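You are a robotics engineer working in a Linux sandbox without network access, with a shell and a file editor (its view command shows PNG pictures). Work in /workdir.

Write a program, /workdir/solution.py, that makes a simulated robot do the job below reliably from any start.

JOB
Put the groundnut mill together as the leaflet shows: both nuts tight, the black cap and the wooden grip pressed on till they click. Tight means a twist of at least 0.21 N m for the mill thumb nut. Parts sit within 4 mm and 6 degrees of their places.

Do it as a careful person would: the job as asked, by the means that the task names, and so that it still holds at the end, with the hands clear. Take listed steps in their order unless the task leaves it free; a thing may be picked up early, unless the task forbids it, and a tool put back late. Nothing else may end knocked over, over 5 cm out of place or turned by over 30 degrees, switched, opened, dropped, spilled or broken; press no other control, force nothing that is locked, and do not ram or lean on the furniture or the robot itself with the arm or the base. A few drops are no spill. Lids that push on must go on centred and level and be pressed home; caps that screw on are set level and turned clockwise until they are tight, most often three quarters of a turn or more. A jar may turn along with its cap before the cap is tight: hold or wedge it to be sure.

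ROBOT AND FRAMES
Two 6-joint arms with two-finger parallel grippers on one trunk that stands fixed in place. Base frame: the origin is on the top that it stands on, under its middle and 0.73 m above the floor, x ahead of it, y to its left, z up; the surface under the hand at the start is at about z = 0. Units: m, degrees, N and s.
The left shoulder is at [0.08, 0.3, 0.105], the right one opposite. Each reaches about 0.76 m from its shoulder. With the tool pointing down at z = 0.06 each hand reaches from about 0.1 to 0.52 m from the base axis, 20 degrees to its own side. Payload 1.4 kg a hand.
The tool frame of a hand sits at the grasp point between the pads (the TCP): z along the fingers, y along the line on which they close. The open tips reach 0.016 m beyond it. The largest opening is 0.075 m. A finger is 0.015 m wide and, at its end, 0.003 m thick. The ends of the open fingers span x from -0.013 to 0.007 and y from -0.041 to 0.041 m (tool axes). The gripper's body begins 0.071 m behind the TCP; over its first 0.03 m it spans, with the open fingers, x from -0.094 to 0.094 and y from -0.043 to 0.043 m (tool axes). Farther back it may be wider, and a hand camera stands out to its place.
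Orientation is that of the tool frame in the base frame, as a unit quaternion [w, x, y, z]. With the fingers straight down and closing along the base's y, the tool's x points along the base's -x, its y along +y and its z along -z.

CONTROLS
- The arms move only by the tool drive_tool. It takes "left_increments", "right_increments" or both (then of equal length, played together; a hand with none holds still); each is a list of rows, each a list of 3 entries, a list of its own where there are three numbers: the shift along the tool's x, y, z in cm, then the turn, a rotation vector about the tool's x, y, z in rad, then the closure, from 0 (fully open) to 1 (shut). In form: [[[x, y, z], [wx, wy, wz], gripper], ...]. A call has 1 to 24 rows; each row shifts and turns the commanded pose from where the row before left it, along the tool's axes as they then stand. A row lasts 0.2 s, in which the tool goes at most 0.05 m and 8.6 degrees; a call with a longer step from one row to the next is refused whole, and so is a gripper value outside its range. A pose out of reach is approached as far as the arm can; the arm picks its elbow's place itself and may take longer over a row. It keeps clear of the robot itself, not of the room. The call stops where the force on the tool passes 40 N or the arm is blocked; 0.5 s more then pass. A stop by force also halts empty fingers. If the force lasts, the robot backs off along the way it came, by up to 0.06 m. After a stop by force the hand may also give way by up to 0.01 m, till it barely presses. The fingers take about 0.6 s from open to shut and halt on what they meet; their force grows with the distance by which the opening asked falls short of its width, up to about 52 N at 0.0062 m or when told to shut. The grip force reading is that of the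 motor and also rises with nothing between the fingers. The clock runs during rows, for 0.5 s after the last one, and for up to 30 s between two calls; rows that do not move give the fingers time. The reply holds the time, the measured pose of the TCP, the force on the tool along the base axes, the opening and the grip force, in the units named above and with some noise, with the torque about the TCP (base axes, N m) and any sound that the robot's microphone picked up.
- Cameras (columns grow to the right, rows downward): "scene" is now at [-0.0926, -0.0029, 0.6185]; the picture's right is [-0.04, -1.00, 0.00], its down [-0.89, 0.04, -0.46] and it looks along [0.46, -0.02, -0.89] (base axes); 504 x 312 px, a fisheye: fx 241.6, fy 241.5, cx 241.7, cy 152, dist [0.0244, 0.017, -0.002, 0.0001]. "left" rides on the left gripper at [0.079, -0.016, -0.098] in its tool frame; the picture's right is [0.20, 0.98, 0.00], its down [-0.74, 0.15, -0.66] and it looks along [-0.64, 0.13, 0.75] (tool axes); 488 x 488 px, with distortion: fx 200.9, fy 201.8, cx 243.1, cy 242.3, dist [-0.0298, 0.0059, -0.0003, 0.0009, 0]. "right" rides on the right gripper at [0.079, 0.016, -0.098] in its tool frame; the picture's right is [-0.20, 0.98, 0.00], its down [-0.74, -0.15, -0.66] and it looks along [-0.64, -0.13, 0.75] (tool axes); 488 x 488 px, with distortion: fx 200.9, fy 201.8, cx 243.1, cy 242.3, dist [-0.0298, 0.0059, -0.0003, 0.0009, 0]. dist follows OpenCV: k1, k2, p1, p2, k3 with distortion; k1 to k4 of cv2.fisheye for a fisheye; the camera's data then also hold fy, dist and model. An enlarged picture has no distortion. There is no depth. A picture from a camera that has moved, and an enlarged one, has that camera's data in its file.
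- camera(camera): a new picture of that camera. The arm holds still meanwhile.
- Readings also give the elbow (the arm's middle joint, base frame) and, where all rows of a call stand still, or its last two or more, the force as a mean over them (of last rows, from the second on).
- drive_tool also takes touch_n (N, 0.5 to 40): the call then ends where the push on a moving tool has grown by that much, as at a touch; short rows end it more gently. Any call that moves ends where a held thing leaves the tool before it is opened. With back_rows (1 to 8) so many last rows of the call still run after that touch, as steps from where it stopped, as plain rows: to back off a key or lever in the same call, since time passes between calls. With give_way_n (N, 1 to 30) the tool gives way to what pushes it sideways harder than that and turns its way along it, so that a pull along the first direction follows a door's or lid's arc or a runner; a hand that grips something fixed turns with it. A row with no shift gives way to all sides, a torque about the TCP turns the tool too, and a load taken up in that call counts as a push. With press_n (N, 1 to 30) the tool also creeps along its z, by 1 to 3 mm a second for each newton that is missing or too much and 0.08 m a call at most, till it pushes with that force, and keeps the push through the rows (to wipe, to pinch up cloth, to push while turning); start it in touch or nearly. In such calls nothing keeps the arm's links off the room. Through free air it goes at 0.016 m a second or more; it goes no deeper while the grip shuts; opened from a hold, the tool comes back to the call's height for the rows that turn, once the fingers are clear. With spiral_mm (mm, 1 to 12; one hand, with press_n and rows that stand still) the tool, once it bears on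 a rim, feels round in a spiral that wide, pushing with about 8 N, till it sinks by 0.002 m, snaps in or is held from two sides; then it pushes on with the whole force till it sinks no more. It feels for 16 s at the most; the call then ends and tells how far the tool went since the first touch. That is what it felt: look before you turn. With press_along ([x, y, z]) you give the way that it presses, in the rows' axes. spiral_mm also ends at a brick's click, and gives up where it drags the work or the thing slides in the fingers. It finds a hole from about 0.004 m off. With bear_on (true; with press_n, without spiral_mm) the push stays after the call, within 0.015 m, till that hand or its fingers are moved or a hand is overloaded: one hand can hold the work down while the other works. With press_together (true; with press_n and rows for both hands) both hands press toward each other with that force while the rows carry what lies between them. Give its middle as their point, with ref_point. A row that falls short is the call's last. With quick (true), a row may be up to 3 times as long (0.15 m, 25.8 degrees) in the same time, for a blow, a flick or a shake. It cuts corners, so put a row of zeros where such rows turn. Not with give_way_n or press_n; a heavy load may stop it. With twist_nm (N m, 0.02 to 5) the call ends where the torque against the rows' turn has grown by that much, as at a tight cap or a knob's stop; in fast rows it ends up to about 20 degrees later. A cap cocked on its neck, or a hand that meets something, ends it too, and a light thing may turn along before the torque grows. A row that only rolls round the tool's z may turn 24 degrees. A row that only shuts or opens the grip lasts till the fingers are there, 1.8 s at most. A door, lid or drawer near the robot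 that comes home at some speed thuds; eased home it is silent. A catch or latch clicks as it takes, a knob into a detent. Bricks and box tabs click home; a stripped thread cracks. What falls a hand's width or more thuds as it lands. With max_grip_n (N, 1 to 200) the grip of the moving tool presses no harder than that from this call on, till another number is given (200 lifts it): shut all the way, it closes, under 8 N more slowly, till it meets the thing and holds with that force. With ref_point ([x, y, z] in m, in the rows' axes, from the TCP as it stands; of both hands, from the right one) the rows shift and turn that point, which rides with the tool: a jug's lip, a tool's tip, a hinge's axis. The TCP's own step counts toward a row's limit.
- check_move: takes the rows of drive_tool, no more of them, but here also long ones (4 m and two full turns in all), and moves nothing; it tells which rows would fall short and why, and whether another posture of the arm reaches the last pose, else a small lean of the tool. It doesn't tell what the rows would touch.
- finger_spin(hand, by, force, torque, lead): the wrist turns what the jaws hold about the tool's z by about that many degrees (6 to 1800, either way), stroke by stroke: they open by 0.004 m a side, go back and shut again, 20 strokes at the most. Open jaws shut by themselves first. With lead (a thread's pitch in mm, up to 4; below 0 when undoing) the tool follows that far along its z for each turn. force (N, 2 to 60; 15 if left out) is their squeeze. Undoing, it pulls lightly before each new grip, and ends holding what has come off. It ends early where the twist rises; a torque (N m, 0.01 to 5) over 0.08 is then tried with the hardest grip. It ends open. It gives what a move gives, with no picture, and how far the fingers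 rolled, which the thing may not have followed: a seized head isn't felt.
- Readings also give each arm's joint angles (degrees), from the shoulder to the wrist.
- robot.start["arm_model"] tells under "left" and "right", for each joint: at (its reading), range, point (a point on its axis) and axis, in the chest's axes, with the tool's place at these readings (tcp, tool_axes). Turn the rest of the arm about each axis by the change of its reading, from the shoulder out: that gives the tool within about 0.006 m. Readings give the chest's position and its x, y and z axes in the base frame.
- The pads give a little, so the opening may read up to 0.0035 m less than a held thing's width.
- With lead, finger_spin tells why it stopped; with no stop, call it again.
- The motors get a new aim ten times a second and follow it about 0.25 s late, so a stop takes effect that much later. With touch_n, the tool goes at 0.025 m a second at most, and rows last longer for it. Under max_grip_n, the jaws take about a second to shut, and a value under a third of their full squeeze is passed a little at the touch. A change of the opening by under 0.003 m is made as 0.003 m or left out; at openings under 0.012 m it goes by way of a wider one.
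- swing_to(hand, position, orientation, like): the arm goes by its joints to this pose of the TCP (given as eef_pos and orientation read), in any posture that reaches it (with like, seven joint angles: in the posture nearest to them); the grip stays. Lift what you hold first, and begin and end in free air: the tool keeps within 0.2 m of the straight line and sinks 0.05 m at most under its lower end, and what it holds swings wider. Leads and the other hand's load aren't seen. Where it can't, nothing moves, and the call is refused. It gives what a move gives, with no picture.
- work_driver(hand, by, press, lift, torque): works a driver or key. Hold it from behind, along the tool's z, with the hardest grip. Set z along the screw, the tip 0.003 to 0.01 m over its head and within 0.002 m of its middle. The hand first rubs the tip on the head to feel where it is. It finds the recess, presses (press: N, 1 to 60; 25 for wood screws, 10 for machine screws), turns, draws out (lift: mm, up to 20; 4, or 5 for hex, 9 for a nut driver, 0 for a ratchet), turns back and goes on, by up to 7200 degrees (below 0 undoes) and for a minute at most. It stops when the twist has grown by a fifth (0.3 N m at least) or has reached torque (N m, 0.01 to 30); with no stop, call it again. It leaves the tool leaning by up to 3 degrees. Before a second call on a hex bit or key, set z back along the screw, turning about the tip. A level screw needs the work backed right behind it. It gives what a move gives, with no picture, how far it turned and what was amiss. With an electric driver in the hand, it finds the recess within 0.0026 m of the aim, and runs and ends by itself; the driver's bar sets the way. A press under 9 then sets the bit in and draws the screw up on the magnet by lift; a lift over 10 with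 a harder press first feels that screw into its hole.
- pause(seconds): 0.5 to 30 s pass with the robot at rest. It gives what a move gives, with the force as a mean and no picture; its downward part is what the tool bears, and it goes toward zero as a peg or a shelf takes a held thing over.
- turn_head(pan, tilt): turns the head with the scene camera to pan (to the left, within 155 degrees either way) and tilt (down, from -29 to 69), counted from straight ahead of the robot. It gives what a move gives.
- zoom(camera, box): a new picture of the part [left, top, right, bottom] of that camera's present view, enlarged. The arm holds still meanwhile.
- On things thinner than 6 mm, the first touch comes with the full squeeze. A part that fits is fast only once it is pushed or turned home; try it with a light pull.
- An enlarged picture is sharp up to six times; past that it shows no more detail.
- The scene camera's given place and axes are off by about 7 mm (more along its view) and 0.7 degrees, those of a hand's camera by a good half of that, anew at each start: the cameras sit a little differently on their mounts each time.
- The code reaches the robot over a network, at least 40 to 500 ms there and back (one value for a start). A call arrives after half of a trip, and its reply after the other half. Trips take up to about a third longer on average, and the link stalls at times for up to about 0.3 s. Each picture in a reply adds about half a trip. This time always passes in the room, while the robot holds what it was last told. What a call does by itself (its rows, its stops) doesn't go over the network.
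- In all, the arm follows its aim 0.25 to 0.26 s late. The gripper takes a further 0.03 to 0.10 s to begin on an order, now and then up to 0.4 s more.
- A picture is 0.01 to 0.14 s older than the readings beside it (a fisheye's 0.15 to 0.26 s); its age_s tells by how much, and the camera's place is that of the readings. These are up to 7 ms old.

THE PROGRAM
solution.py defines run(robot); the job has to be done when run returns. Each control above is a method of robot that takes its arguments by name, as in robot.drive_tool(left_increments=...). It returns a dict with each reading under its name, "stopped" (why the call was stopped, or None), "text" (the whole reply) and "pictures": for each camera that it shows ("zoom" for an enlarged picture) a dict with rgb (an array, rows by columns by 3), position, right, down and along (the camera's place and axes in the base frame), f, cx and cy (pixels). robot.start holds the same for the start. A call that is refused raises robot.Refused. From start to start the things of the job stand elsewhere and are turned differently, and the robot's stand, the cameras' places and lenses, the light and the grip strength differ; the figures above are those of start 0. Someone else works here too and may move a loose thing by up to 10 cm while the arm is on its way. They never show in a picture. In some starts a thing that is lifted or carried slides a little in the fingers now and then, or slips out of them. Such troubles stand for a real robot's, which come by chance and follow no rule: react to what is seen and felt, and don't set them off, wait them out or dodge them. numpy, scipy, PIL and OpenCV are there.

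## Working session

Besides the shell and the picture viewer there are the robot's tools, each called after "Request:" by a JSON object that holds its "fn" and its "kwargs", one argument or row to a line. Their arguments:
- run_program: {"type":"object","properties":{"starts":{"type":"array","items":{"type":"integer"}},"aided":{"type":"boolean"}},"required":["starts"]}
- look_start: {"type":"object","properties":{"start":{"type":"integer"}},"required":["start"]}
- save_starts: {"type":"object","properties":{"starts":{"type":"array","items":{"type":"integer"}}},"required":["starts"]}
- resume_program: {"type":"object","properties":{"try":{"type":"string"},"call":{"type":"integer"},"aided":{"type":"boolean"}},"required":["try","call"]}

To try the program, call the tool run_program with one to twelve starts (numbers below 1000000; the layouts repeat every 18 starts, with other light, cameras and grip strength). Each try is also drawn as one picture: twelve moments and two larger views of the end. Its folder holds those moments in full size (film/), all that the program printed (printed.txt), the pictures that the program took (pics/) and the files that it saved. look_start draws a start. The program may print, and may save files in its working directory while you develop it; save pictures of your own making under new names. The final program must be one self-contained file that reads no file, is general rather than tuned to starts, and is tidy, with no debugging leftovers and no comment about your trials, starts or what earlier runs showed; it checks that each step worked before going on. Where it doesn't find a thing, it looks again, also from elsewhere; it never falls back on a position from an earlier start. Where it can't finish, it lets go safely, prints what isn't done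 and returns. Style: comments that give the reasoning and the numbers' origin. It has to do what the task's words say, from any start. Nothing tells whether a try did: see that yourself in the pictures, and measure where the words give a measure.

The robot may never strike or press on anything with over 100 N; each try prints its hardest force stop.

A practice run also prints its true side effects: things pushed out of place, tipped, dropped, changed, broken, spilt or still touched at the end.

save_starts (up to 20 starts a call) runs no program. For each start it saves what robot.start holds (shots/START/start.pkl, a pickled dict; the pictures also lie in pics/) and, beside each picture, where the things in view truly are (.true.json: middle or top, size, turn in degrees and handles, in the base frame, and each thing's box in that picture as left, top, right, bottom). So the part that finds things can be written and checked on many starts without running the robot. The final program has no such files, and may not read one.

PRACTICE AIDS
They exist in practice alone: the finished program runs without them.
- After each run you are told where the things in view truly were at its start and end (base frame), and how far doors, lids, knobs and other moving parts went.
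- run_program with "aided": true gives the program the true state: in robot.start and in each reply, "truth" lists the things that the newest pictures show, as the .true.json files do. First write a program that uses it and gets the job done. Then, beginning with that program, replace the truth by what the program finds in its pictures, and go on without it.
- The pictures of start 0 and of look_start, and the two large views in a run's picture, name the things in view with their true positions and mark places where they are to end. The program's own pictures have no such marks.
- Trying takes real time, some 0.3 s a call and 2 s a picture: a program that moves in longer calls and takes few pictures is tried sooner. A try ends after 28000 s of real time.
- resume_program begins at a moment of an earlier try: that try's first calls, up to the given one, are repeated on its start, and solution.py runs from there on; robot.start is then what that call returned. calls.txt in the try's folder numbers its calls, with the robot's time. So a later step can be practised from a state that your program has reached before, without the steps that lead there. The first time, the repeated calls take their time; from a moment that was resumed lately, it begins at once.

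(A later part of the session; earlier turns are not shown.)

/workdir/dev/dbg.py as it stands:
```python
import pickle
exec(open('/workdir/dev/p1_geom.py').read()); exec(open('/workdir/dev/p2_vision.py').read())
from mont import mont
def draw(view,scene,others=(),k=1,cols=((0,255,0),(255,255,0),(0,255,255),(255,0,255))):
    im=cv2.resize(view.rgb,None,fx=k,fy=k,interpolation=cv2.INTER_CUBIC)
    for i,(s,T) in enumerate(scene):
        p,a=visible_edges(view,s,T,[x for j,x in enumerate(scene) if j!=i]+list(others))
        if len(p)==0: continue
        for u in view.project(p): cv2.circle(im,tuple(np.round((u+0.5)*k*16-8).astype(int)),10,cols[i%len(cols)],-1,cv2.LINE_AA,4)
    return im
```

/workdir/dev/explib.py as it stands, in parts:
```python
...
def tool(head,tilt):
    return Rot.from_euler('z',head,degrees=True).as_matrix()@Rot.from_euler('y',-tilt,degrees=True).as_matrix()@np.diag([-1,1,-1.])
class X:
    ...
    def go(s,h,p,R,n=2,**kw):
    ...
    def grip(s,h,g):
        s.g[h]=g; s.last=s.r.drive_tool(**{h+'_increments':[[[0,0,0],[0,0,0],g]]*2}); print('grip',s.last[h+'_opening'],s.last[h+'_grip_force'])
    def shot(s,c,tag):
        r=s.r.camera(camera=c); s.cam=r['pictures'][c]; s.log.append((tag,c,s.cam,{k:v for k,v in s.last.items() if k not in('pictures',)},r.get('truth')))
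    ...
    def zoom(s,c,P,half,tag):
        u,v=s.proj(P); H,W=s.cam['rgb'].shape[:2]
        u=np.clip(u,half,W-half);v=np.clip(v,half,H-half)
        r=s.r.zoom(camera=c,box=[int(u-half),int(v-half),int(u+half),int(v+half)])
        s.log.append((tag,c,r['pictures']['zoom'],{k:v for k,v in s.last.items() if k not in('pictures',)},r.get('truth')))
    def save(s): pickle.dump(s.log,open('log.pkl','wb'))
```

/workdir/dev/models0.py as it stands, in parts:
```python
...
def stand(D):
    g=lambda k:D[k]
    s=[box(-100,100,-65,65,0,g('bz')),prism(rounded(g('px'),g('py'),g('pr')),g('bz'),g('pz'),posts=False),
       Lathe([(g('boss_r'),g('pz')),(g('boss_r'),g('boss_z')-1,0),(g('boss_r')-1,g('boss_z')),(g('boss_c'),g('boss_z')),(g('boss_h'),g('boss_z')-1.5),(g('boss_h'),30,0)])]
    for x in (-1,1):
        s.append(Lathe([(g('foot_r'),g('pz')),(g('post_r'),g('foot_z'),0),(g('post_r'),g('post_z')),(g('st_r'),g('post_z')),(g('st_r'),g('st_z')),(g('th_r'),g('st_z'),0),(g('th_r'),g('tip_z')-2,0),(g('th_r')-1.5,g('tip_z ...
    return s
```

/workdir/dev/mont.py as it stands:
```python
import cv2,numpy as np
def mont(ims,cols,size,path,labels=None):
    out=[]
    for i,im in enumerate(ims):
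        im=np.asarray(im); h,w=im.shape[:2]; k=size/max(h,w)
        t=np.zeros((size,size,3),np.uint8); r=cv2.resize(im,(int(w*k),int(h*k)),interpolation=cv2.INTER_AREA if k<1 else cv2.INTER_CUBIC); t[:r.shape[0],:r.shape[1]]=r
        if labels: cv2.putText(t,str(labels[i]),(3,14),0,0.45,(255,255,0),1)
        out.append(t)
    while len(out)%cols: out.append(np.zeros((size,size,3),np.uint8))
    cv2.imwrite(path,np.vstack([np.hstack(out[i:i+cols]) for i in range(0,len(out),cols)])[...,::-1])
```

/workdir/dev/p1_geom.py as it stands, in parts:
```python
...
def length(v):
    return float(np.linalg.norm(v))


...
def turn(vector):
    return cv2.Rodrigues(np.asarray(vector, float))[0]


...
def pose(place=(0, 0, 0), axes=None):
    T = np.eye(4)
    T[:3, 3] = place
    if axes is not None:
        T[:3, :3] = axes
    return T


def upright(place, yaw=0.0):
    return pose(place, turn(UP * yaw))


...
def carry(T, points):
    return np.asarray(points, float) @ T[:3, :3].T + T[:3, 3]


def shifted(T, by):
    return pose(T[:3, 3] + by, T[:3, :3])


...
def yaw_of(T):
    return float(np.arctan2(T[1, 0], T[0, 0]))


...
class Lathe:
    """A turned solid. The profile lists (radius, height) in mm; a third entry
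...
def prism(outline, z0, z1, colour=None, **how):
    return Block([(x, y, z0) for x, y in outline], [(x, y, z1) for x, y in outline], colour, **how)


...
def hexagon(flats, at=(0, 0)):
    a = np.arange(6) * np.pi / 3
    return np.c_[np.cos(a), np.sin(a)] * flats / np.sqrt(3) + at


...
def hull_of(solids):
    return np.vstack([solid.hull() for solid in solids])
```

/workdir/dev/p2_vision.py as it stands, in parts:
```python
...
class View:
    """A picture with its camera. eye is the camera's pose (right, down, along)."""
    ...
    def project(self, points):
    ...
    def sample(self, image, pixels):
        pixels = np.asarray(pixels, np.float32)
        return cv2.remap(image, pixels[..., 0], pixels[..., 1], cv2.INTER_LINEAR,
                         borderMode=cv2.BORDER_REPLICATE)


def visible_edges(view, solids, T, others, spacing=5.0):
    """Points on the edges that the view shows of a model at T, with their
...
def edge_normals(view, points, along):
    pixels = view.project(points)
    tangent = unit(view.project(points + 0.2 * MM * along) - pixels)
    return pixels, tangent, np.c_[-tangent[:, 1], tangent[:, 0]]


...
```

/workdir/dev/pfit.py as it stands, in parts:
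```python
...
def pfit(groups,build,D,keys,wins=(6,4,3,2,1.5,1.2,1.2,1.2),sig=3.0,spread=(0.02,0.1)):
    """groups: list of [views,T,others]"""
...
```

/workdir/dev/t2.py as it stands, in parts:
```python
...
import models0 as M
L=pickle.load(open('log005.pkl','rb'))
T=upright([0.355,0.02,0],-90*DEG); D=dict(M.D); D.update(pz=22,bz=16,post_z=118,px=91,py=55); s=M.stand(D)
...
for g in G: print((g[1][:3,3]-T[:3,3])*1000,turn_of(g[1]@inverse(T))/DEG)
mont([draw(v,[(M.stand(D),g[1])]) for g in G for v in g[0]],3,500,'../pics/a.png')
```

View /workdir/pics/a.png

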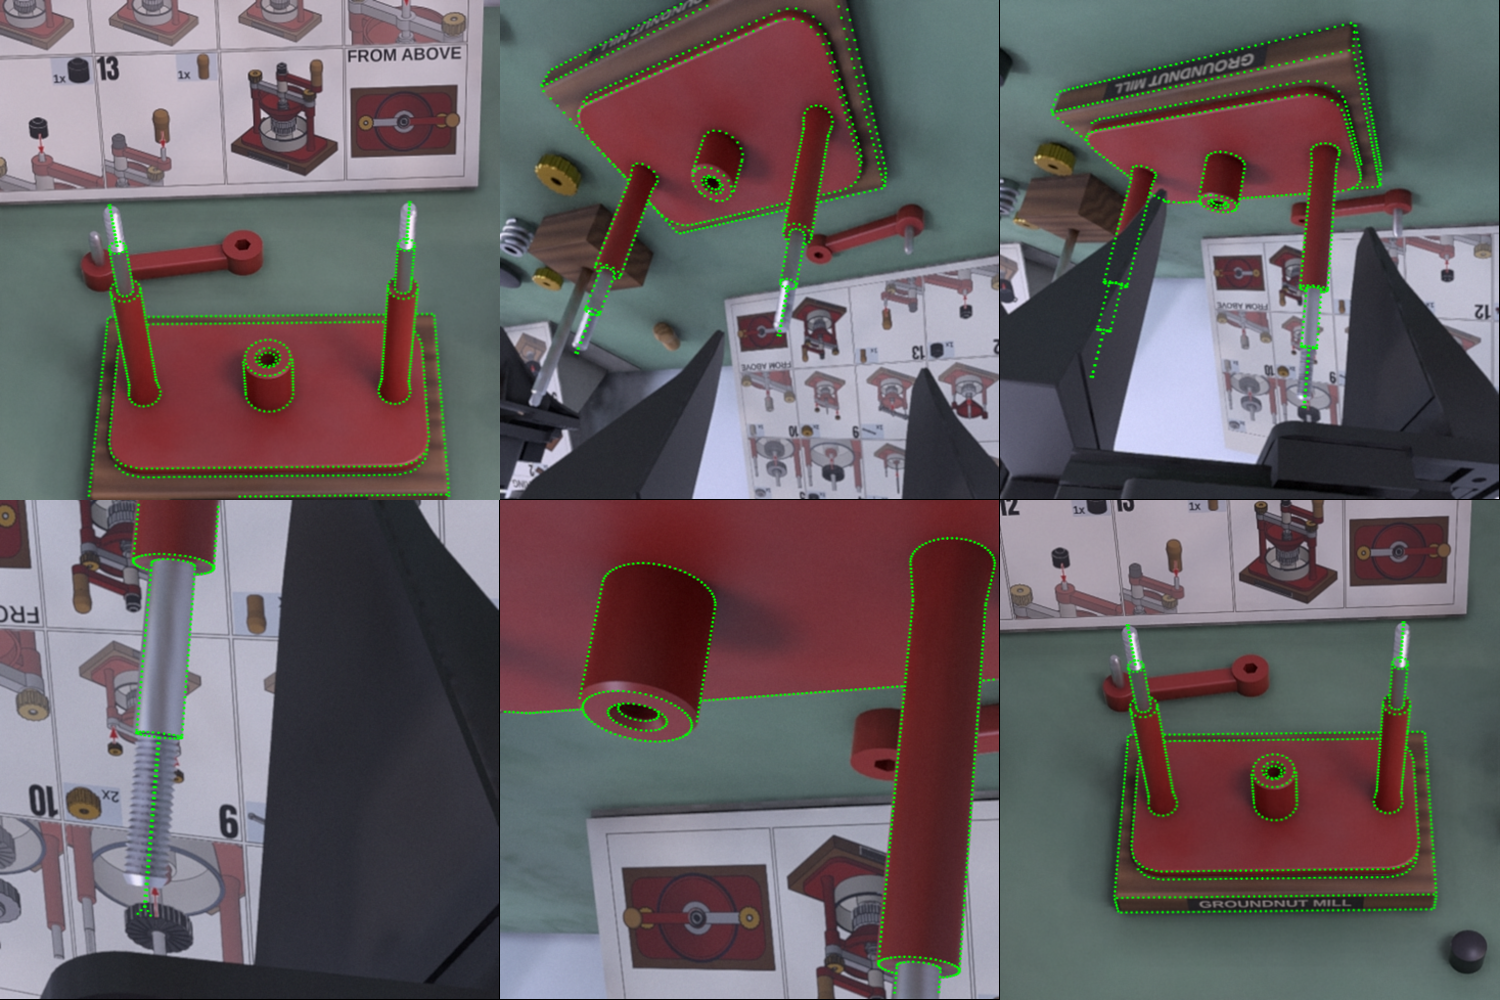

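```bash
cd /workdir/dev; cat > t3.py <<'EOF'
exec(open('pfit.py').read())
import json
L=pickle.load(open('log005.pkl','rb'))
V=lambda i:View(L[i][2])
def F(n):
    f=f'/workdir/runs/003_start0/pics/{n:03d}_zoom'; p=json.load(open(f+'.json')); p['rgb']=cv2.imread(f+'.png')[...,::-1].copy(); return View(p)
def coarse(v,s,T,rng=0.02):
    p,a=visible_edges(v,s,T,[]); px,tg,nm=edge_normals(v,p,a)
    d=length(T[:3,3]-v.eye[:3,3]); sc=v.focal[0]/d
    g=cv2.GaussianBlur(v.log,(0,0),2); gx=cv2.Sobel(g,-1,1,0)/8; gy=cv2.Sobel(g,-1,0,1)/8
    best=(-1,)
    for dx in np.arange(-rng*sc,rng*sc,3):
        dy=np.arange(-rng*sc,rng*sc,3); q=px[None]+np.c_[0*dy+dx,dy][:,None]
        e=np.linalg.norm(v.sample(gx,q)*nm[None,:,:1]+v.sample(gy,q)*nm[None,:,1:],axis=2); e=(e**2/(e**2+.02**2)).mean(1)
        if e.max()>best[0]: best=(e.max(),dx,dy[e.argmax()])
    z=(T[:3,3]-v.eye[:3,3])@v.eye[:3,2]
    return shifted(T,v.eye[:3,:2]@np.array(best[1:])*z/v.focal[0])
ims=[]
def run(name,build,D,place,yaw,views,keys=None,T=None):
    T=upright([*place,0],yaw*DEG) if T is None else T
    s=build(D); G=[[[v],fit([v],s,coarse(v,s,T),spread=(0.008,0.02),reach=0.002)[0],[]] for v in views]
    print(name,end=': '); D=pfit(G,build,D,keys or list(D),spread=(0.01,0.02),sig=2)
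    for g in G:
        v=g[0][0]; im=draw(v,[(build(D),g[1])],k=2); u=v.project(carry(g[1],hull_of(build(D))))*2; a=np.maximum(u.min(0)-20,0).astype(int); b=(u.max(0)+20).astype(int); ims.append(im[a[1]:b[1],a[0]:b[0]])
run('bowl',lambda D:[Lathe([(D['r0'],0),(D['r1'],D['z1']),(55.5,32.5,0),(D['r2'],34),(D['r3'],31),(D['r4'],D['fl']),(D['to'],D['fl']),(D['to'],D['tz']),(D['ti'],D['tz']),(D['ti'],0)])],dict(r0=50,r1=54,z1=31,r2=54,r3=52,r4=49,fl=2,to=17.5,tz=22,ti=15),(0.405,0.283),0,[V(13),V(9)],keys=['r0','r3','r4','fl','to','tz','ti'])
def hop(D):
    s=[Lathe([(D['r0'],0),(D['r0'],D['z0'],0),(D['r1']-1,D['z1']-4,0),(D['r1'],D['z1']-4),(D['r1'],D['z1']),(D['r2'],D['z1']),(D['ri'],D['z0']),(D['ri'],0)])]
    for x in(-1,1): s+=[Lathe([(D['eh'],D['e0']),(11,D['e0']),(11,D['e1']),(D['eh'],D['e1']),(D['eh'],D['e0'])],at=(72*x,0)),box(min(50*x,62*x),max(50*x,62*x),-D['w'],D['w'],D['w0'],D['w1'])]
    return s
run('hopper',hop,dict(r0=22,z0=6,r1=53,z1=48,r2=49,ri=19,eh=5.5,e0=28,e1=52,w=4,w0=36,w1=46),(0.219,0.271),-176,[V(24),V(8),F(12)])
def br(D): return [Lathe([(D['ro'],0),(D['ro'],D['h']),(r,D['h']),(r,0)],at=(x,0)) for x,r in((-72,D['he']),(0,D['hm']),(72,D['he']))]+[box(a,b,-D['w'],D['w'],D['z0'],D['z1']) for a,b in((-62,-10),(10,62))]
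run('bridge',br,dict(ro=12,h=14,he=5,hm=5.5,w=7,z0=0,z1=12),(0.127,0.089),143,[V(10),F(13)],keys=['ro','he','hm','w','z1'])
def cr(D): return [Lathe([(12,0),(12,D['h']),(D['hx'],D['h'],0),(D['hx'],0,0)]),Lathe([(D['ro'],0),(D['ro'],D['h2']),(D['pr'],D['h2']),(D['pr'],38,0),(D['pr']-1.5,41,0),(0,41)],at=(D['L'],0)),box(10,D['L']-10,-D['w'],D['w'],D['z0'],D['z1'])]
run('crank',cr,dict(h=14,hx=5,ro=12,h2=14,pr=3.5,L=94,w=7,z0=2,z1=12),(0.477+0.047*0.156,0.083-0.047*0.988),99,[V(21),V(5),F(10)],keys=['h','ro','h2','pr','L','w','z0','z1'])
run('worm',lambda D:[Lathe([(D['ro'],30,0),(D['ro'],34),(D['ri'],34),(D['ri'],0)]),Lathe([(9,1,0),(12.5,4,0),(12.5,29,0),(9,32,0)])],dict(ro=9,ri=5.5),(0.384,-0.265),0,[V(29),F(14)])
run('nut',lambda D:[Lathe([(D['r'],0),(D['r'],18,0),(D['rt'],19),(D['ri'],19),(D['ri'],0)])],dict(r=14.7,rt=14,ri=4),(0.45,-0.318),0,[V(30),F(11)],keys=['rt','ri'])
run('upper',lambda D:[Lathe([(27.6,0),(27.6,D['h']),(D['hr'],D['h']),(D['hr'],19.5,0),(D['hr']-1.5,21),(D['ri'],21),(D['ri'],0)])],dict(h=15,hr=12,ri=5.5),(0.243,-0.178),0,[V(34),F(14)])
run('lower',lambda D:[Lathe([(27.6,0),(27.6,15),(D['ri'],15),(D['ri'],0)])],dict(ri=5.5),(0.153,-0.037),0,[V(39),F(13)])
run('collar',lambda D:[Lathe([(11,0),(11,D['h']),(D['c'],D['h']),(D['ri'],D['h']-1),(D['ri'],0)])],dict(h=30,c=6.5,ri=5.5),(0.243,-0.285),0,[V(35),F(14)])
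mont(ims,5,310,'../pics/a.png')
EOF
time python3 t3.py
```

```text
bowl: r0=48.31(0.11) r3=53.93(0.11) r4=46.37(0.15) fl=5.28(0.23) to=17.86(0.07) tz=22.68(0.13) ti=13.98(0.10) support [0.69 0.68]
hopper: r0=22.00(2.00) z0=0.20(0.54) r1=49.63(0.11) z1=46.81(0.54) r2=49.63(0.11) ri=20.67(0.11) eh=5.10(0.18) e0=26.69(0.68) e1=52.90(0.60) w=5.42(0.20) w0=35.20(1.15) w1=46.14(0.72) support [0.62 0.77 0.79]
bridge: ro=12.07(0.10) he=5.19(0.16) hm=5.73(0.22) w=6.79(0.09) z1=12.86(0.46) support [0.69 0.68]
crank: h=15.06(0.43) ro=11.40(0.14) h2=14.60(0.35) pr=3.84(0.12) L=91.06(0.61) w=6.64(0.10) z0=1.51(0.40) z1=11.30(0.31) support [0.72 0.67 0.66]
worm: ro=9.58(0.06) ri=5.63(0.05) support [0.7  0.73]
nut: rt=14.80(0.10) ri=4.24(0.10) support [0.36 0.6 ]
upper: h=14.68(0.11) hr=12.61(0.05) ri=5.50(0.10) support [0.44 0.62]
lower: ri=5.44(0.09) support [0.57 0.66]
collar: h=29.81(0.28) c=6.79(0.04) ri=5.15(0.06) support [0.76 0.78]
real	0m3.195s
user	0m3.231s
sys	0m0.135s
```

View /workdir/pics/a.png

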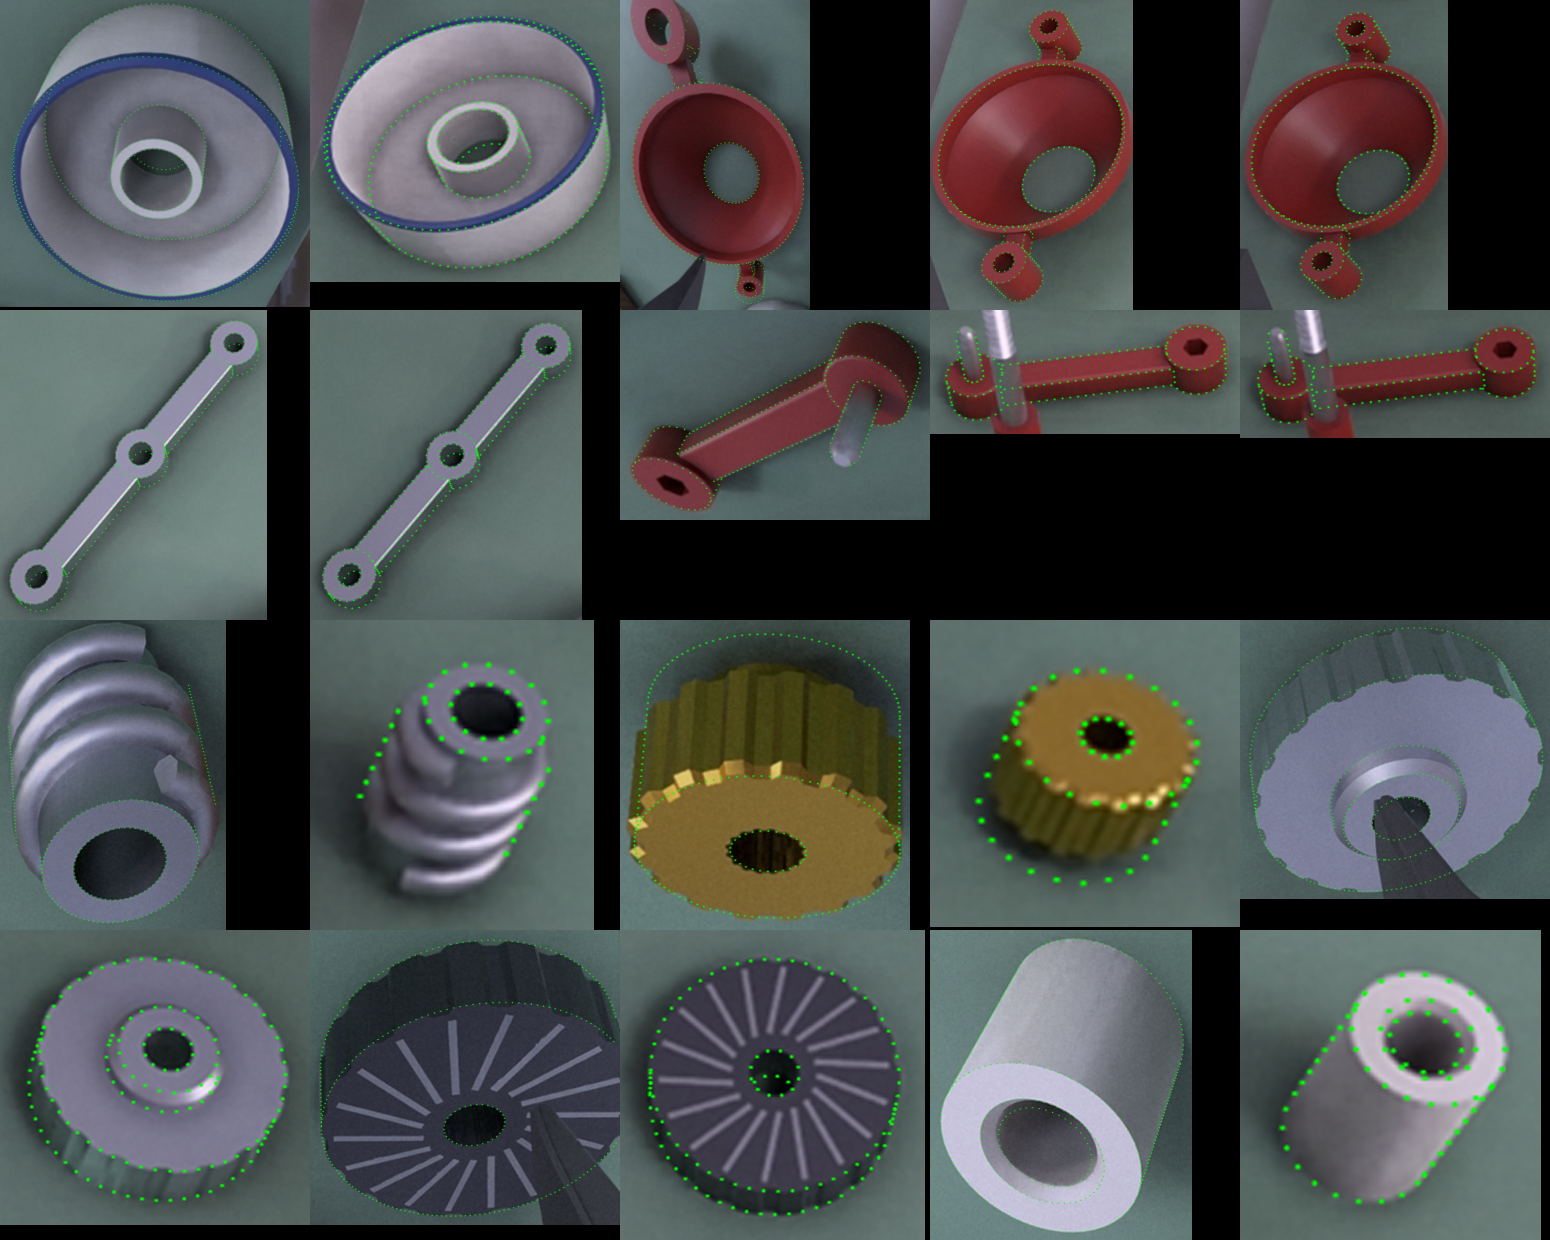

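```bash
cd /workdir
cat dev/explib.py > solution.py; cat >> solution.py <<'EOF'
def run(robot):
    x=X(robot)
    def fingers(h):
        for g in (0,0.6,1):
            x.grip(h,g); x.shot(h,f'f{g}'); 
            r=x.r.zoom(camera=h,box=[100,150,380,430]); x.log.append((f'fz{g}',h,r['pictures']['zoom'],x.last,None))
        x.grip(h,0)
    x.go('left',[0.3,0.2,0.2],tool(-30,30),1)
    x.go('left',[0.2,0.12,0.1],tool(-60,-10)); fingers('left')
    x.last=robot.turn_head(pan=0,tilt=45)
    x.go('left',[0.25,0.12,0.33],tool(-60,60),1)
    R=tool(-75,90)@Rot.from_euler('z',50,degrees=True).as_matrix()
    for k,roll in enumerate((-50,40)):
        x.go('left',[0.25,0.0,0.33],tool(-90,90)@Rot.from_euler('z',roll,degrees=True).as_matrix()); x.shot('scene','s'); x.zoom('scene',[0.25,0.06,0.33],50,'handside')
    x.go('left',[0.3,0.25,0.3],tool(0,60),1)
    x.go('right',[0.36,-0.32,0.22],tool(0,35),1)
    x.go('right',[0.39,-0.215,0.2],tool(45,45)); x.shot('right','r0'); x.zoom('right',[0.418,-0.19,0.175],45,'spindletop')
    x.go('right',[0.32,-0.25,0.15],tool(30,35),1)
    x.go('right',[0.26,-0.16,0.09],tool(60,30),1)
    x.go('right',[0.245,-0.115,0.04],tool(60,35));x.shot('right','r1'); x.zoom('right',[0.256,-0.098,0.01],50,'cap')
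    x.go('right',[0.26,-0.16,0.09],tool(60,30),1)
    x.go('right',[0.33,-0.16,0.05],tool(25,40));x.shot('right','r1'); x.zoom('right',[0.346,-0.145,0.01],50,'nut')
    x.go('right',[0.3,-0.3,0.15],tool(0,30),1)
    x.go('right',[0.56,-0.28,0.15],tool(0,30),1)
    x.go('right',[0.58,-0.29,0.05],tool(60,30));x.shot('right','r1'); x.zoom('right',[0.603,-0.266,0.014],65,'grip')
    x.save()
EOF
```

```text
(no output)
```

Request:
{"fn": "run_program", "kwargs": {
  "starts": [0]
}}

```text
start 0: the program ran to its end; ended at 45 s after 46 calls; force stops 0; side effects: none; picture: runs/006_start0/film.png
truly, at the start (base frame, m): paste bowl middle [0.405, 0.283, 0.017], turned -98.0 degrees; mill spindle middle [0.418, -0.19, 0.1], turned -92.0 degrees; lower burr middle [0.153, -0.037, 0.008], turned 146.0 degrees; upper burr middle [0.243, -0.178, 0.011], turned -37.0 degrees; feed worm middle [0.384, -0.265, 0.017], turned 147.0 degrees; mill hopper middle [0.219, 0.271, 0.026], turned -176.0 degrees; bridge bar middle [0.127, 0.089, 0.007], turned 143.0 degrees; spacer collar middle [0.243, -0.285, 0.015], turned 36.0 degrees; mill crank middle [0.477, 0.083, 0.021], turned 99.0 degrees; mill thumb nut middle [0.346, -0.145, 0.01], turned -18.0 degrees; mill thumb nut middle [0.45, -0.318, 0.01], turned 32.0 degrees; spindle cap middle [0.256, -0.098, 0.01], turned -14.0 degrees; crank grip middle [0.603, -0.266, 0.014], turned -25.0 degrees; little burner cap middle [0.425, -0.385, 0.008], turned -90.0 degrees; spindle holder middle [0.418, -0.19, 0.023], turned -92.0 degrees; burner crown middle [0.425, -0.48, 0.011], turned -90.0 degrees
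truly, at the end (base frame, m): paste bowl middle [0.405, 0.283, 0.017], turned -98.0 degrees; mill spindle middle [0.418, -0.19, 0.1], turned -92.0 degrees; lower burr middle [0.153, -0.037, 0.008], turned 146.0 degrees; upper burr middle [0.243, -0.178, 0.011], turned -37.0 degrees; feed worm middle [0.384, -0.265, 0.017], turned 147.0 degrees; mill hopper middle [0.219, 0.271, 0.026], turned -176.0 degrees; bridge bar middle [0.127, 0.089, 0.007], turned 143.0 degrees; spacer collar middle [0.243, -0.285, 0.015], turned 36.0 degrees; mill crank middle [0.477, 0.083, 0.021], turned 99.0 degrees; mill thumb nut middle [0.346, -0.145, 0.01], turned -18.0 degrees; mill thumb nut middle [0.45, -0.318, 0.01], turned 32.0 degrees; spindle cap middle [0.256, -0.098, 0.01], turned -14.0 degrees; crank grip middle [0.603, -0.266, 0.014], turned -25.0 degrees; little burner cap middle [0.425, -0.385, 0.008], turned -90.0 degrees; spindle holder middle [0.418, -0.19, 0.023], turned -92.0 degrees; burner crown middle [0.425, -0.48, 0.011], turned -90.0 degrees
.2] err [-3.9  1.1 -0.6] [0.  1.1 0.6] None [2.4, -0.9, 3.6] []
go left [0.2  0.12 0.1 ] err [ 6.4 -1.5 -2.7] [-0.3 -1.2 -0.7] None [-1.3, 2.3, -1.4] []
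go left [0.2  0.12 0.1 ] err [ 1.4  0.  -0.2] [ 0.2 -0.7 -0.4] None [2.6, -2.7, 0.3] []
grip 0.075 0.2
grip 0.0301 0.1
grip 0.0 38.8
grip 0.075 0.0
go left [0.25 0.12 0.33] err [-1.5  4.5 -5.8] [1.5 1.4 1.2] None [0.2, -0.8, -2.1] []
go left [0.25 0.   0.33] err [ 0.2 -3.2  2. ] [ 0.3 -0.6 -0.3] None [0.3, 0.1, 2.8] []
go left [0.25 0.   0.33] err [ 0.1 -1.6  5.4] [-1.1 -0.2 -0.2] None [2.9, -2.5, 2.6] []
go left [0.25 0.   0.33] err [ 2.3 -0.4 -2.9] [ 0.  19.1 -0.7] stopped in row 13 (left hand): the arm was blocked (upper arm on something outside); the commanded pose is now the measured one [3.9, -0.1, -0.5] []
go left [0.25 0.   0.33] err [ 5.8 -0.5 -5.6] [ 0.5 15.1 -0.5] stopped in row 3 (left hand): the arm was blocked (upper arm on something outside); the commanded pose is now the measured one [3.7, 0.9, -2.5] []
go left [0.3  0.25 0.3 ] err [ -39.5 -247.8   12.6] [ -3.9 -40.2 -91.5] stopped in row 3 (left hand): the arm was blocked (upper arm on something outside); the commanded pose is now the measured one [8.4, -8.1, -0.2] []
go right [ 0.36 -0.32  0.22] err [-4.5  0.4 -2.6] [ 0.1  1.3 -0.8] None [2.0, 1.2, 3.5] []
go right [ 0.39  -0.215  0.2  ] err [ 0.4 -5.2  0.4] [-0.4 -0.1 -1. ] None [-4.6, -1.8, -3.8] []
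go right [ 0.39  -0.215  0.2  ] err [0.  2.1 1.2] [ 0.  -0.5  0.9] None [-1.5, -0.7, 0.0] []
go right [ 0.32 -0.25  0.15] err [6.3 3.  1.4] [ 0.4 -1.2  1.8] None [2.7, 0.0, 1.1] []
go right [ 0.26 -0.16  0.09] err [-5.6 -1.9 -1. ] [-0.1  1.1 -1.6] None [0.1, -0.7, 2.0] []
go right [ 0.245 -0.115  0.04 ] err [-3.2 -1.6 -1.4] [-0.9  0.6  1.8] None [0.8, -0.7, 3.0] []
go right [ 0.245 -0.115  0.04 ] err [4.6 2.4 0.4] [ 0.4 -0.9 -0.4] None [2.2, 0.7, 0.3] []
go right [ 0.26 -0.16  0.09] err [6.1 2.  0.9] [ 1.  -1.3 -1.5] None [-2.0, 0.0, -2.9] []
go right [ 0.33 -0.16  0.05] err [-9.9 -1.9 -1.3] [-0.9  1.8  2.5] None [0.3, -0.3, 3.3] []
go right [ 0.33 -0.16  0.05] err [ 1.3 -0.1 -0.1] [ 0.2 -0.  -0.6] None [-1.5, 0.0, 1.7] []
go right [ 0.3  -0.3   0.15] err [ 6.6 -1.2  1.3] [ 0.1 -2.5 -1.7] None [-0.6, 0.9, -3.0] []
go right [ 0.56 -0.28  0.15] err [-1.2  5.1 -5.5] [ 0.3 -0.4  0.7] None [-6.8, -1.2, -3.5] []
go right [ 0.58 -0.29  0.05] err [-7.1 -1.8 -2.1] [-0.5  1.5 -1.4] None [-10.6, 1.6, -1.3] []
go right [ 0.58 -0.29  0.05] err [-1.  -0.2 -0.6] [-0.   0.2  0.4] None [-11.2, 1.9, -1.3] []
```

```bash
cd /workdir/dev; cp ../runs/006_start0/log.pkl log006.pkl; python3 - <<'EOF'
import pickle
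from mont import *
L=pickle.load(open('log006.pkl','rb'))
ids=[1,3,5,7,9,11,13,15,17]
mont([L[i][2]['rgb'] for i in ids],3,500,'../pics/a.png',[f'{i} {L[i][0]}' for i in ids])
EOF
```

```text
(no output)
```

View /workdir/pics/a.png

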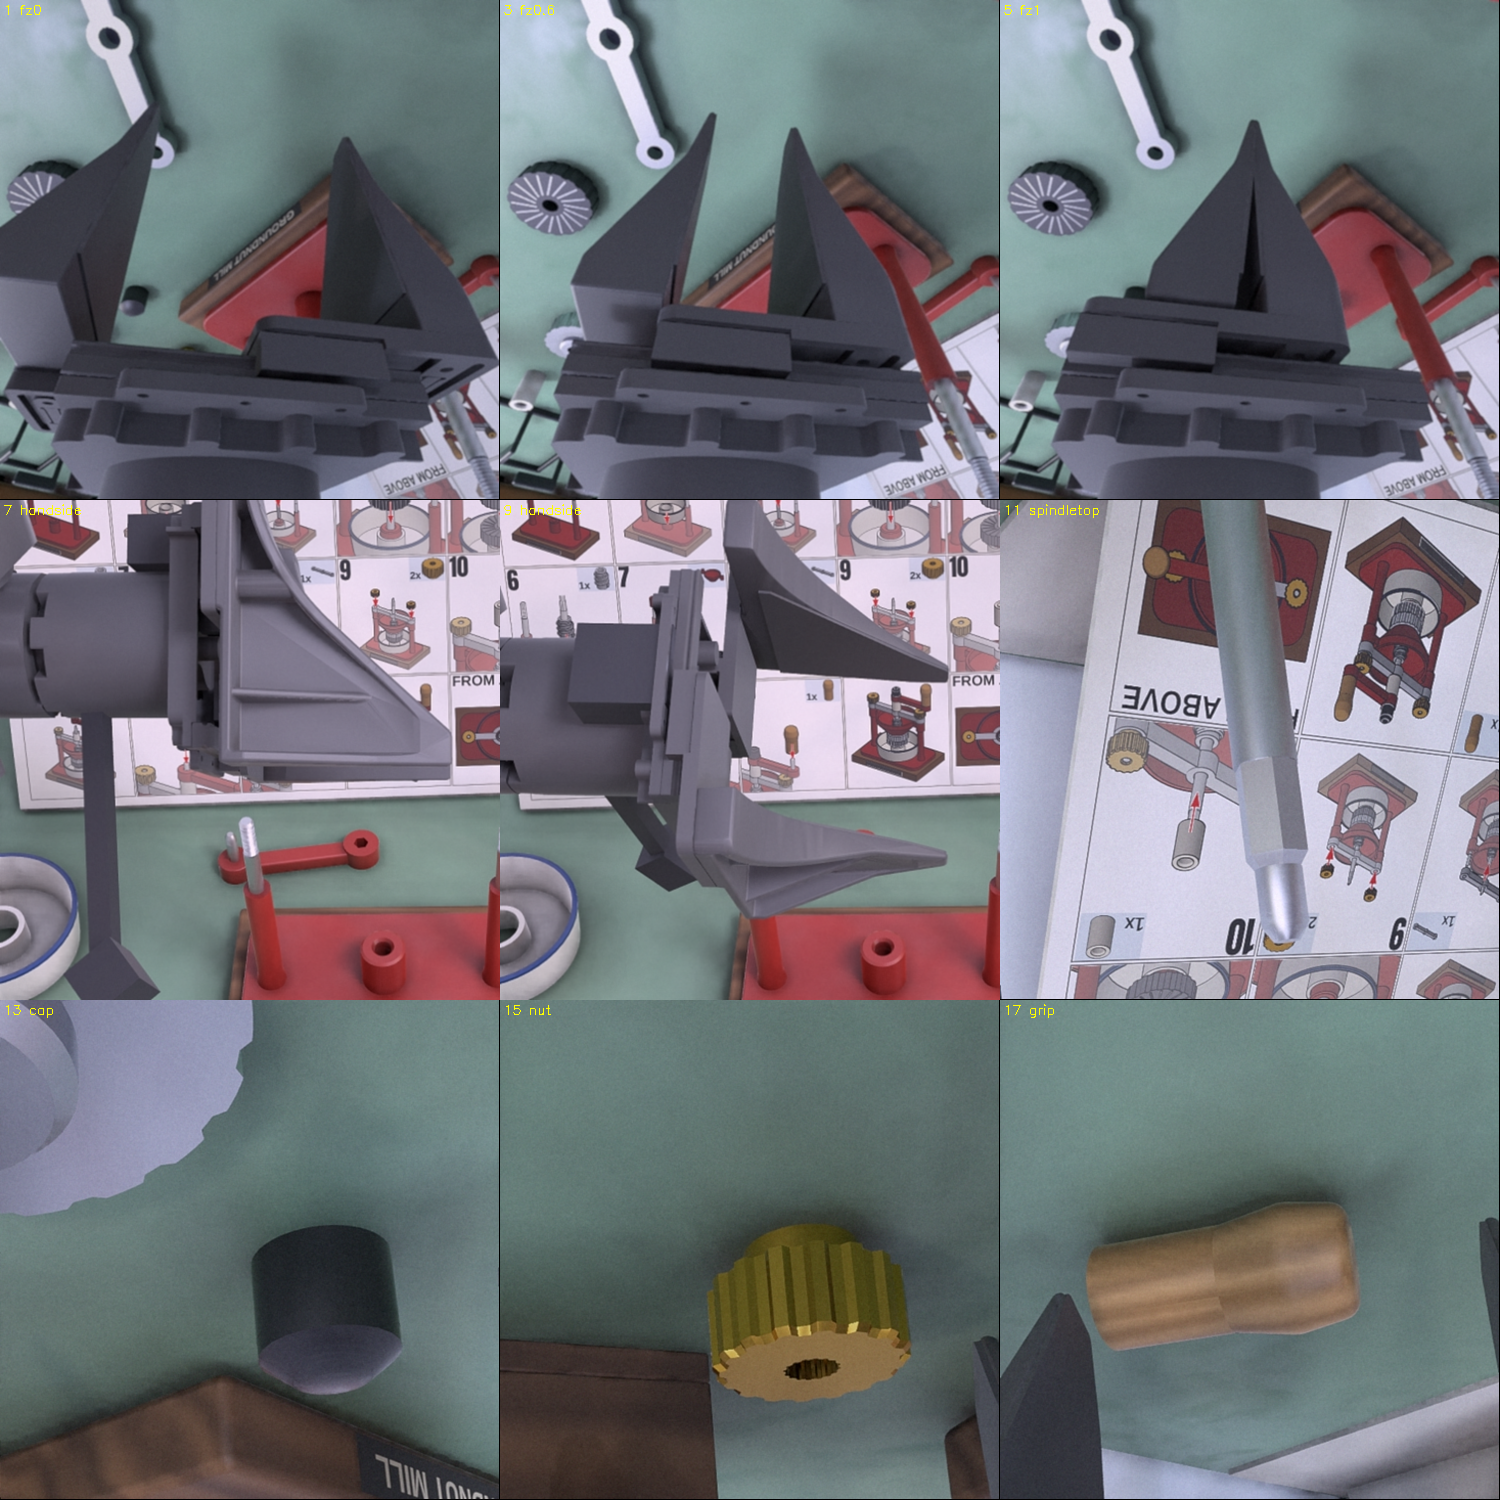

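```bash
cd /workdir/dev; cat > t4.py <<'EOF'
exec(open('pfit.py').read())
import json, models0 as M
L=pickle.load(open('log006.pkl','rb'))
for i in (7,9): print(L[i][3]['left_elbow'],L[i][3]['left_joint angles'])
D=dict(M.D); D.update(bz=18,px=90,py=52,pr=18,pz=26,boss_r=13.8,boss_z=59,post_r=7.8,post_z=117,st_r=4.2); s=M.stand(D)
ims=[]
for i in range(18):
    if i==5: continue
    d=pickle.load(open(f'../shots/{i}/start.pkl','rb')); v=View(d['pictures']['scene'])
    rgb=v.rgb.astype(float); red=((rgb[...,0]>1.6*rgb[...,1])&(rgb[...,0]>50)).astype(np.float32)
    best=(-1,)
    g=np.array([[x,y,0.026] for x in np.linspace(-.045,.045,6) for y in np.linspace(-.085,.085,9)])
    for x in np.arange(.3,.5,.005):
        for y in np.arange(-.05,.32,.005):
            sc=v.sample(red,v.project(g+[x,y,0])[None]).mean()
            if sc>best[0]: best=(sc,x,y)
    T,sup,C=fit([v],s,upright([best[1],best[2],0],-90*DEG),spread=([0.01,0.01,0.001],[0.001,0.001,0.02]),reach=0.008)
    tr={}
    for c in('scene','left','right'):
        for t in json.load(open(f'../shots/{i}/pics/000_{c}.true.json'))['things']: tr[t['name']]=t
    print(i,T[:3,3].round(3),round(yaw_of(T)/DEG,1),round(sup,2),{n:(np.array(tr[n]['centre'][:2])-T[:2,3]).round(3).tolist()+[tr[n]['yaw']] for n in tr if n in('square pan support','burner crown','little burner cap','leaflet')})
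    if i in(0,1,13,12):
        im=cv2.resize(v.rgb,None,fx=1.5,fy=1.5,interpolation=cv2.INTER_CUBIC)
        for y,z,c in((0.33,0,(255,0,0)),(0.40,0.17,(0,255,0)),(0.45,0.17,(0,0,255)),(0.40,0.27,(255,255,0))):
            for u in v.project([[T[0,3]+x,T[1,3]+y,z] for x in np.arange(-.4,.31,.1)]): cv2.circle(im,tuple((u*1.5).astype(int)),2,c,-1)
        ims.append(im)
cv2.imwrite('../pics/a.png',np.vstack([np.hstack(ims[:2]),np.hstack(ims[2:])])[...,::-1])
EOF
python3 t4.py
```

```text
[0.0048, 0.333, 0.3549] [31.0, -18.6, 0.0, 121.9, -15.5, 30.8, 51.8]
[-0.0212, 0.361, 0.34] [36.9, -27.3, 0.0, 125.1, -7.2, 36.4, -25.4]
0 [0.359 0.025 0.   ] -89.7 0.56 {'little burner cap': [0.066, -0.41, -90.0], 'burner crown': [0.066, -0.505, -90.0]}
1 [0.367 0.025 0.   ] -90.1 0.58 {'little burner cap': [0.058, -0.41, -90.0], 'burner crown': [0.058, -0.505, -90.0]}
2 [0.404 0.068 0.   ] -90.0 0.51 {'little burner cap': [0.071, -0.403, -90.0], 'square pan support': [-0.084, -0.453, -90.0]}
3 [ 0.415  0.117 -0.   ] -89.7 0.54 {'little burner cap': [0.06, -0.402, -90.0], 'square pan support': [-0.095, -0.452, -90.0], 'burner crown': [0.06, -0.497, -90.0]}
4 [ 0.361  0.015 -0.   ] -90.2 0.56 {'little burner cap': [0.064, -0.4, -90.0], 'burner crown': [0.064, -0.495, -90.0]}
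6 [0.414 0.071 0.   ] -90.0 0.55 {'little burner cap': [0.061, -0.406, -90.0], 'square pan support': [-0.094, -0.456, -90.0], 'burner crown': [0.061, -0.501, -90.0]}
7 [0.393 0.065 0.   ] -89.9 0.55 {'little burner cap': [0.082, -0.4, -90.0], 'square pan support': [-0.073, -0.45, -90.0], 'burner crown': [0.082, -0.495, -90.0]}
8 [0.424 0.078 0.   ] -90.0 0.51 {'little burner cap': [0.051, -0.413, -90.0], 'square pan support': [-0.104, -0.463, -90.0], 'burner crown': [0.051, -0.508, -90.0]}
9 [0.367 0.029 0.   ] -89.7 0.53 {'little burner cap': [0.058, -0.414, -90.0], 'burner crown': [0.058, -0.509, -90.0]}
10 [ 0.403  0.272 -0.   ] -89.4 0.51 {'burner crown': [0.072, -0.502, -90.0]}
11 [0.412 0.021 0.   ] -90.1 0.52 {'square pan support': [-0.092, -0.456, -90.0], 'little burner cap': [0.063, -0.406, -90.0]}
12 [ 0.402  0.078 -0.   ] -89.7 0.53 {'little burner cap': [0.073, -0.413, -90.0], 'square pan support': [-0.082, -0.463, -90.0], 'burner crown': [0.073, -0.508, -90.0]}
13 [0.423 0.114 0.   ] -90.0 0.57 {'square pan support': [-0.103, -0.449, -90.0], 'little burner cap': [0.052, -0.399, -90.0], 'burner crown': [0.052, -0.494, -90.0]}
14 [0.407 0.278 0.   ] -90.2 0.58 {'burner crown': [0.068, -0.508, -90.0]}
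15 [0.404 0.073 0.   ] -90.4 0.56 {'little burner cap': [0.071, -0.408, -90.0], 'square pan support': [-0.084, -0.458, -90.0]}
16 [0.418 0.279 0.   ] -89.5 0.52 {'burner crown': [0.057, -0.509, -90.0]}
17 [0.409 0.05  0.   ] -90.6 0.54 {'little burner cap': [0.066, -0.385, -90.0], 'square pan support': [-0.089, -0.435, -90.0], 'burner crown': [0.066, -0.48, -90.0]}
```

View /workdir/pics/a.png

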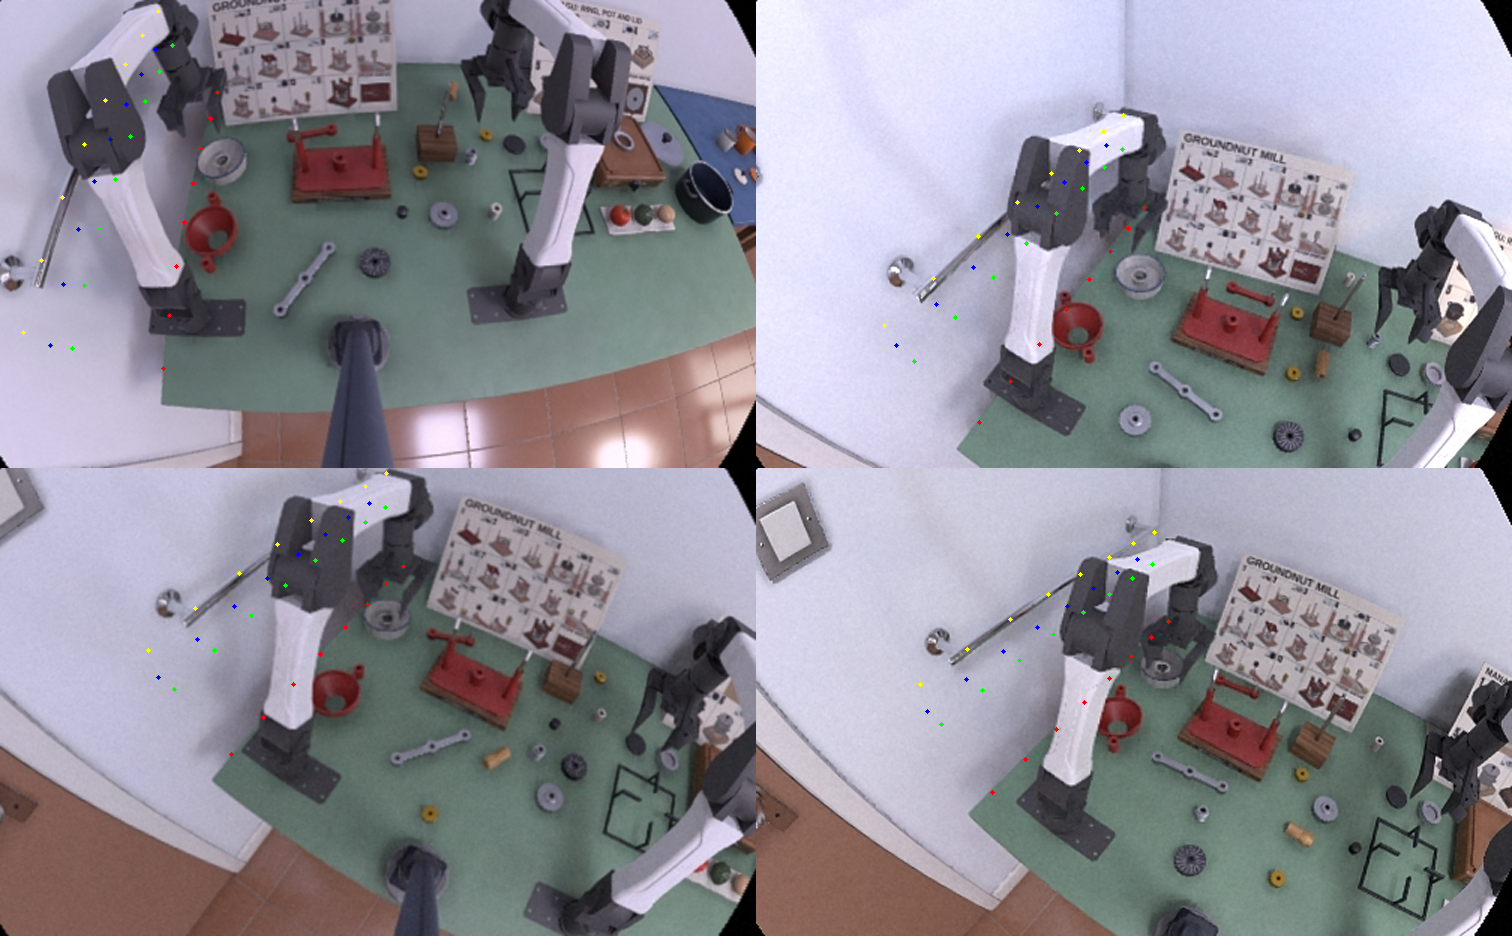

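```bash
cd /workdir
cd dev; sed -i '/^run(/,$d' t3.py; sed -i '/^def hop/,$d' t3.py; cat t3.py > t5.py; cat >> t5.py <<'EOF'
L6=pickle.load(open('log006.pkl','rb')); W=lambda i:View(L6[i][2])
run('nut',lambda D:[Lathe([(D['b'],0),(D['b'],D['bz'],0),(14.6,D['bz']),(14.6,18,0),(D['rt'],19),(D['ri'],19),(D['ri'],0)])],dict(b=9,bz=5,rt=14,ri=4.3),(0.346,-0.145),0,[W(15),F(14)])
run('cap',lambda D:[Lathe([(11,0),(11,D['h']),(D['r2'],D['h2'],0),(0,20)])],dict(h=16,r2=6,h2=19),(0.256,-0.098),0,[W(13),F(14),F(10)])
Tg=pose([0.603,-0.266,0.0135],turn(UP*-25*DEG)@turn([87*DEG,0,0]))@pose([0,0,-0.028])
def gr(D): return [Lathe([(D['r0']-1,0,0),(D['r0'],1),(D['r1'],D['z1'],0),(D['r2'],D['z2'],0),(D['r3'],D['z3'],0),(D['r4'],56,0),(0,56)])]
for a in (87,-87):
    for b in (0,90):
        T=pose([0.603,-0.266,0.0135],turn(UP*(-25+b)*DEG)@turn([0,a*DEG,0]))@pose([0,0,-0.028]); print(a,b,T[:3,2].round(2))
Tg=pose([0.603,-0.266,0.0135],turn(UP*155*DEG)@turn([0,87*DEG,0]))@pose([0,0,-0.028])
run('grip',gr,dict(r0=11.5,r1=11.5,z1=26,r2=14.5,z2=42,r3=12.5,z3=53,r4=9),None,0,[W(17),V(32)],T=Tg)
def sp(D): return [Lathe([(5,0,0),(5,D['h0']),(0,D['h0'])]),prism(hexagon(D['af']),D['h0'],D['h1']),Lathe([(D['pr'],D['h1']),(D['pr'],D['z2'],0),(D['r3'],D['z3'],0),(D['r4'],187,0),(0,187)])]
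run('spindle',sp,dict(h0=158,h1=173,af=8.6,pr=3.5,z2=182,r3=2.8,z3=185.3,r4=1.3),None,0,[W(11),V(11)],T=upright([0.418,-0.19,0.006],-92*DEG))
mont(ims,5,310,'../pics/a.png')
v=W(11); cv2.imwrite('../pics/b.png',np.hstack([ims[-2][::1][:700,:],][:1])[...,::-1])
EOF
python3 t5.py
```

```text
nut: b=8.54(0.13) bz=5.95(0.12) rt=13.92(0.10) ri=4.00(0.10) support [0.56 0.68]
cap: h=16.07(0.15) r2=6.77(1.50) h2=19.86(1.34) support [0.82 0.87 0.87]
87 0 [ 0.91 -0.42  0.05]
87 90 [0.42 0.91 0.05]
-87 0 [-0.91  0.42  0.05]
-87 90 [-0.42 -0.91  0.05]
grip: r0=11.79(0.18) r1=11.80(0.18) z1=27.84(0.84) r2=14.22(0.21) z2=42.29(0.72) r3=11.94(0.22) z3=54.28(0.87) r4=8.12(1.69) support [0.83 0.87]
spindle: h0=158.77(0.91) h1=172.61(0.90) af=8.70(0.11) pr=3.66(0.08) z2=182.69(1.08) r3=2.74(0.57) z3=185.00(1.06) r4=0.55(1.09) support [0.63 0.48]
```

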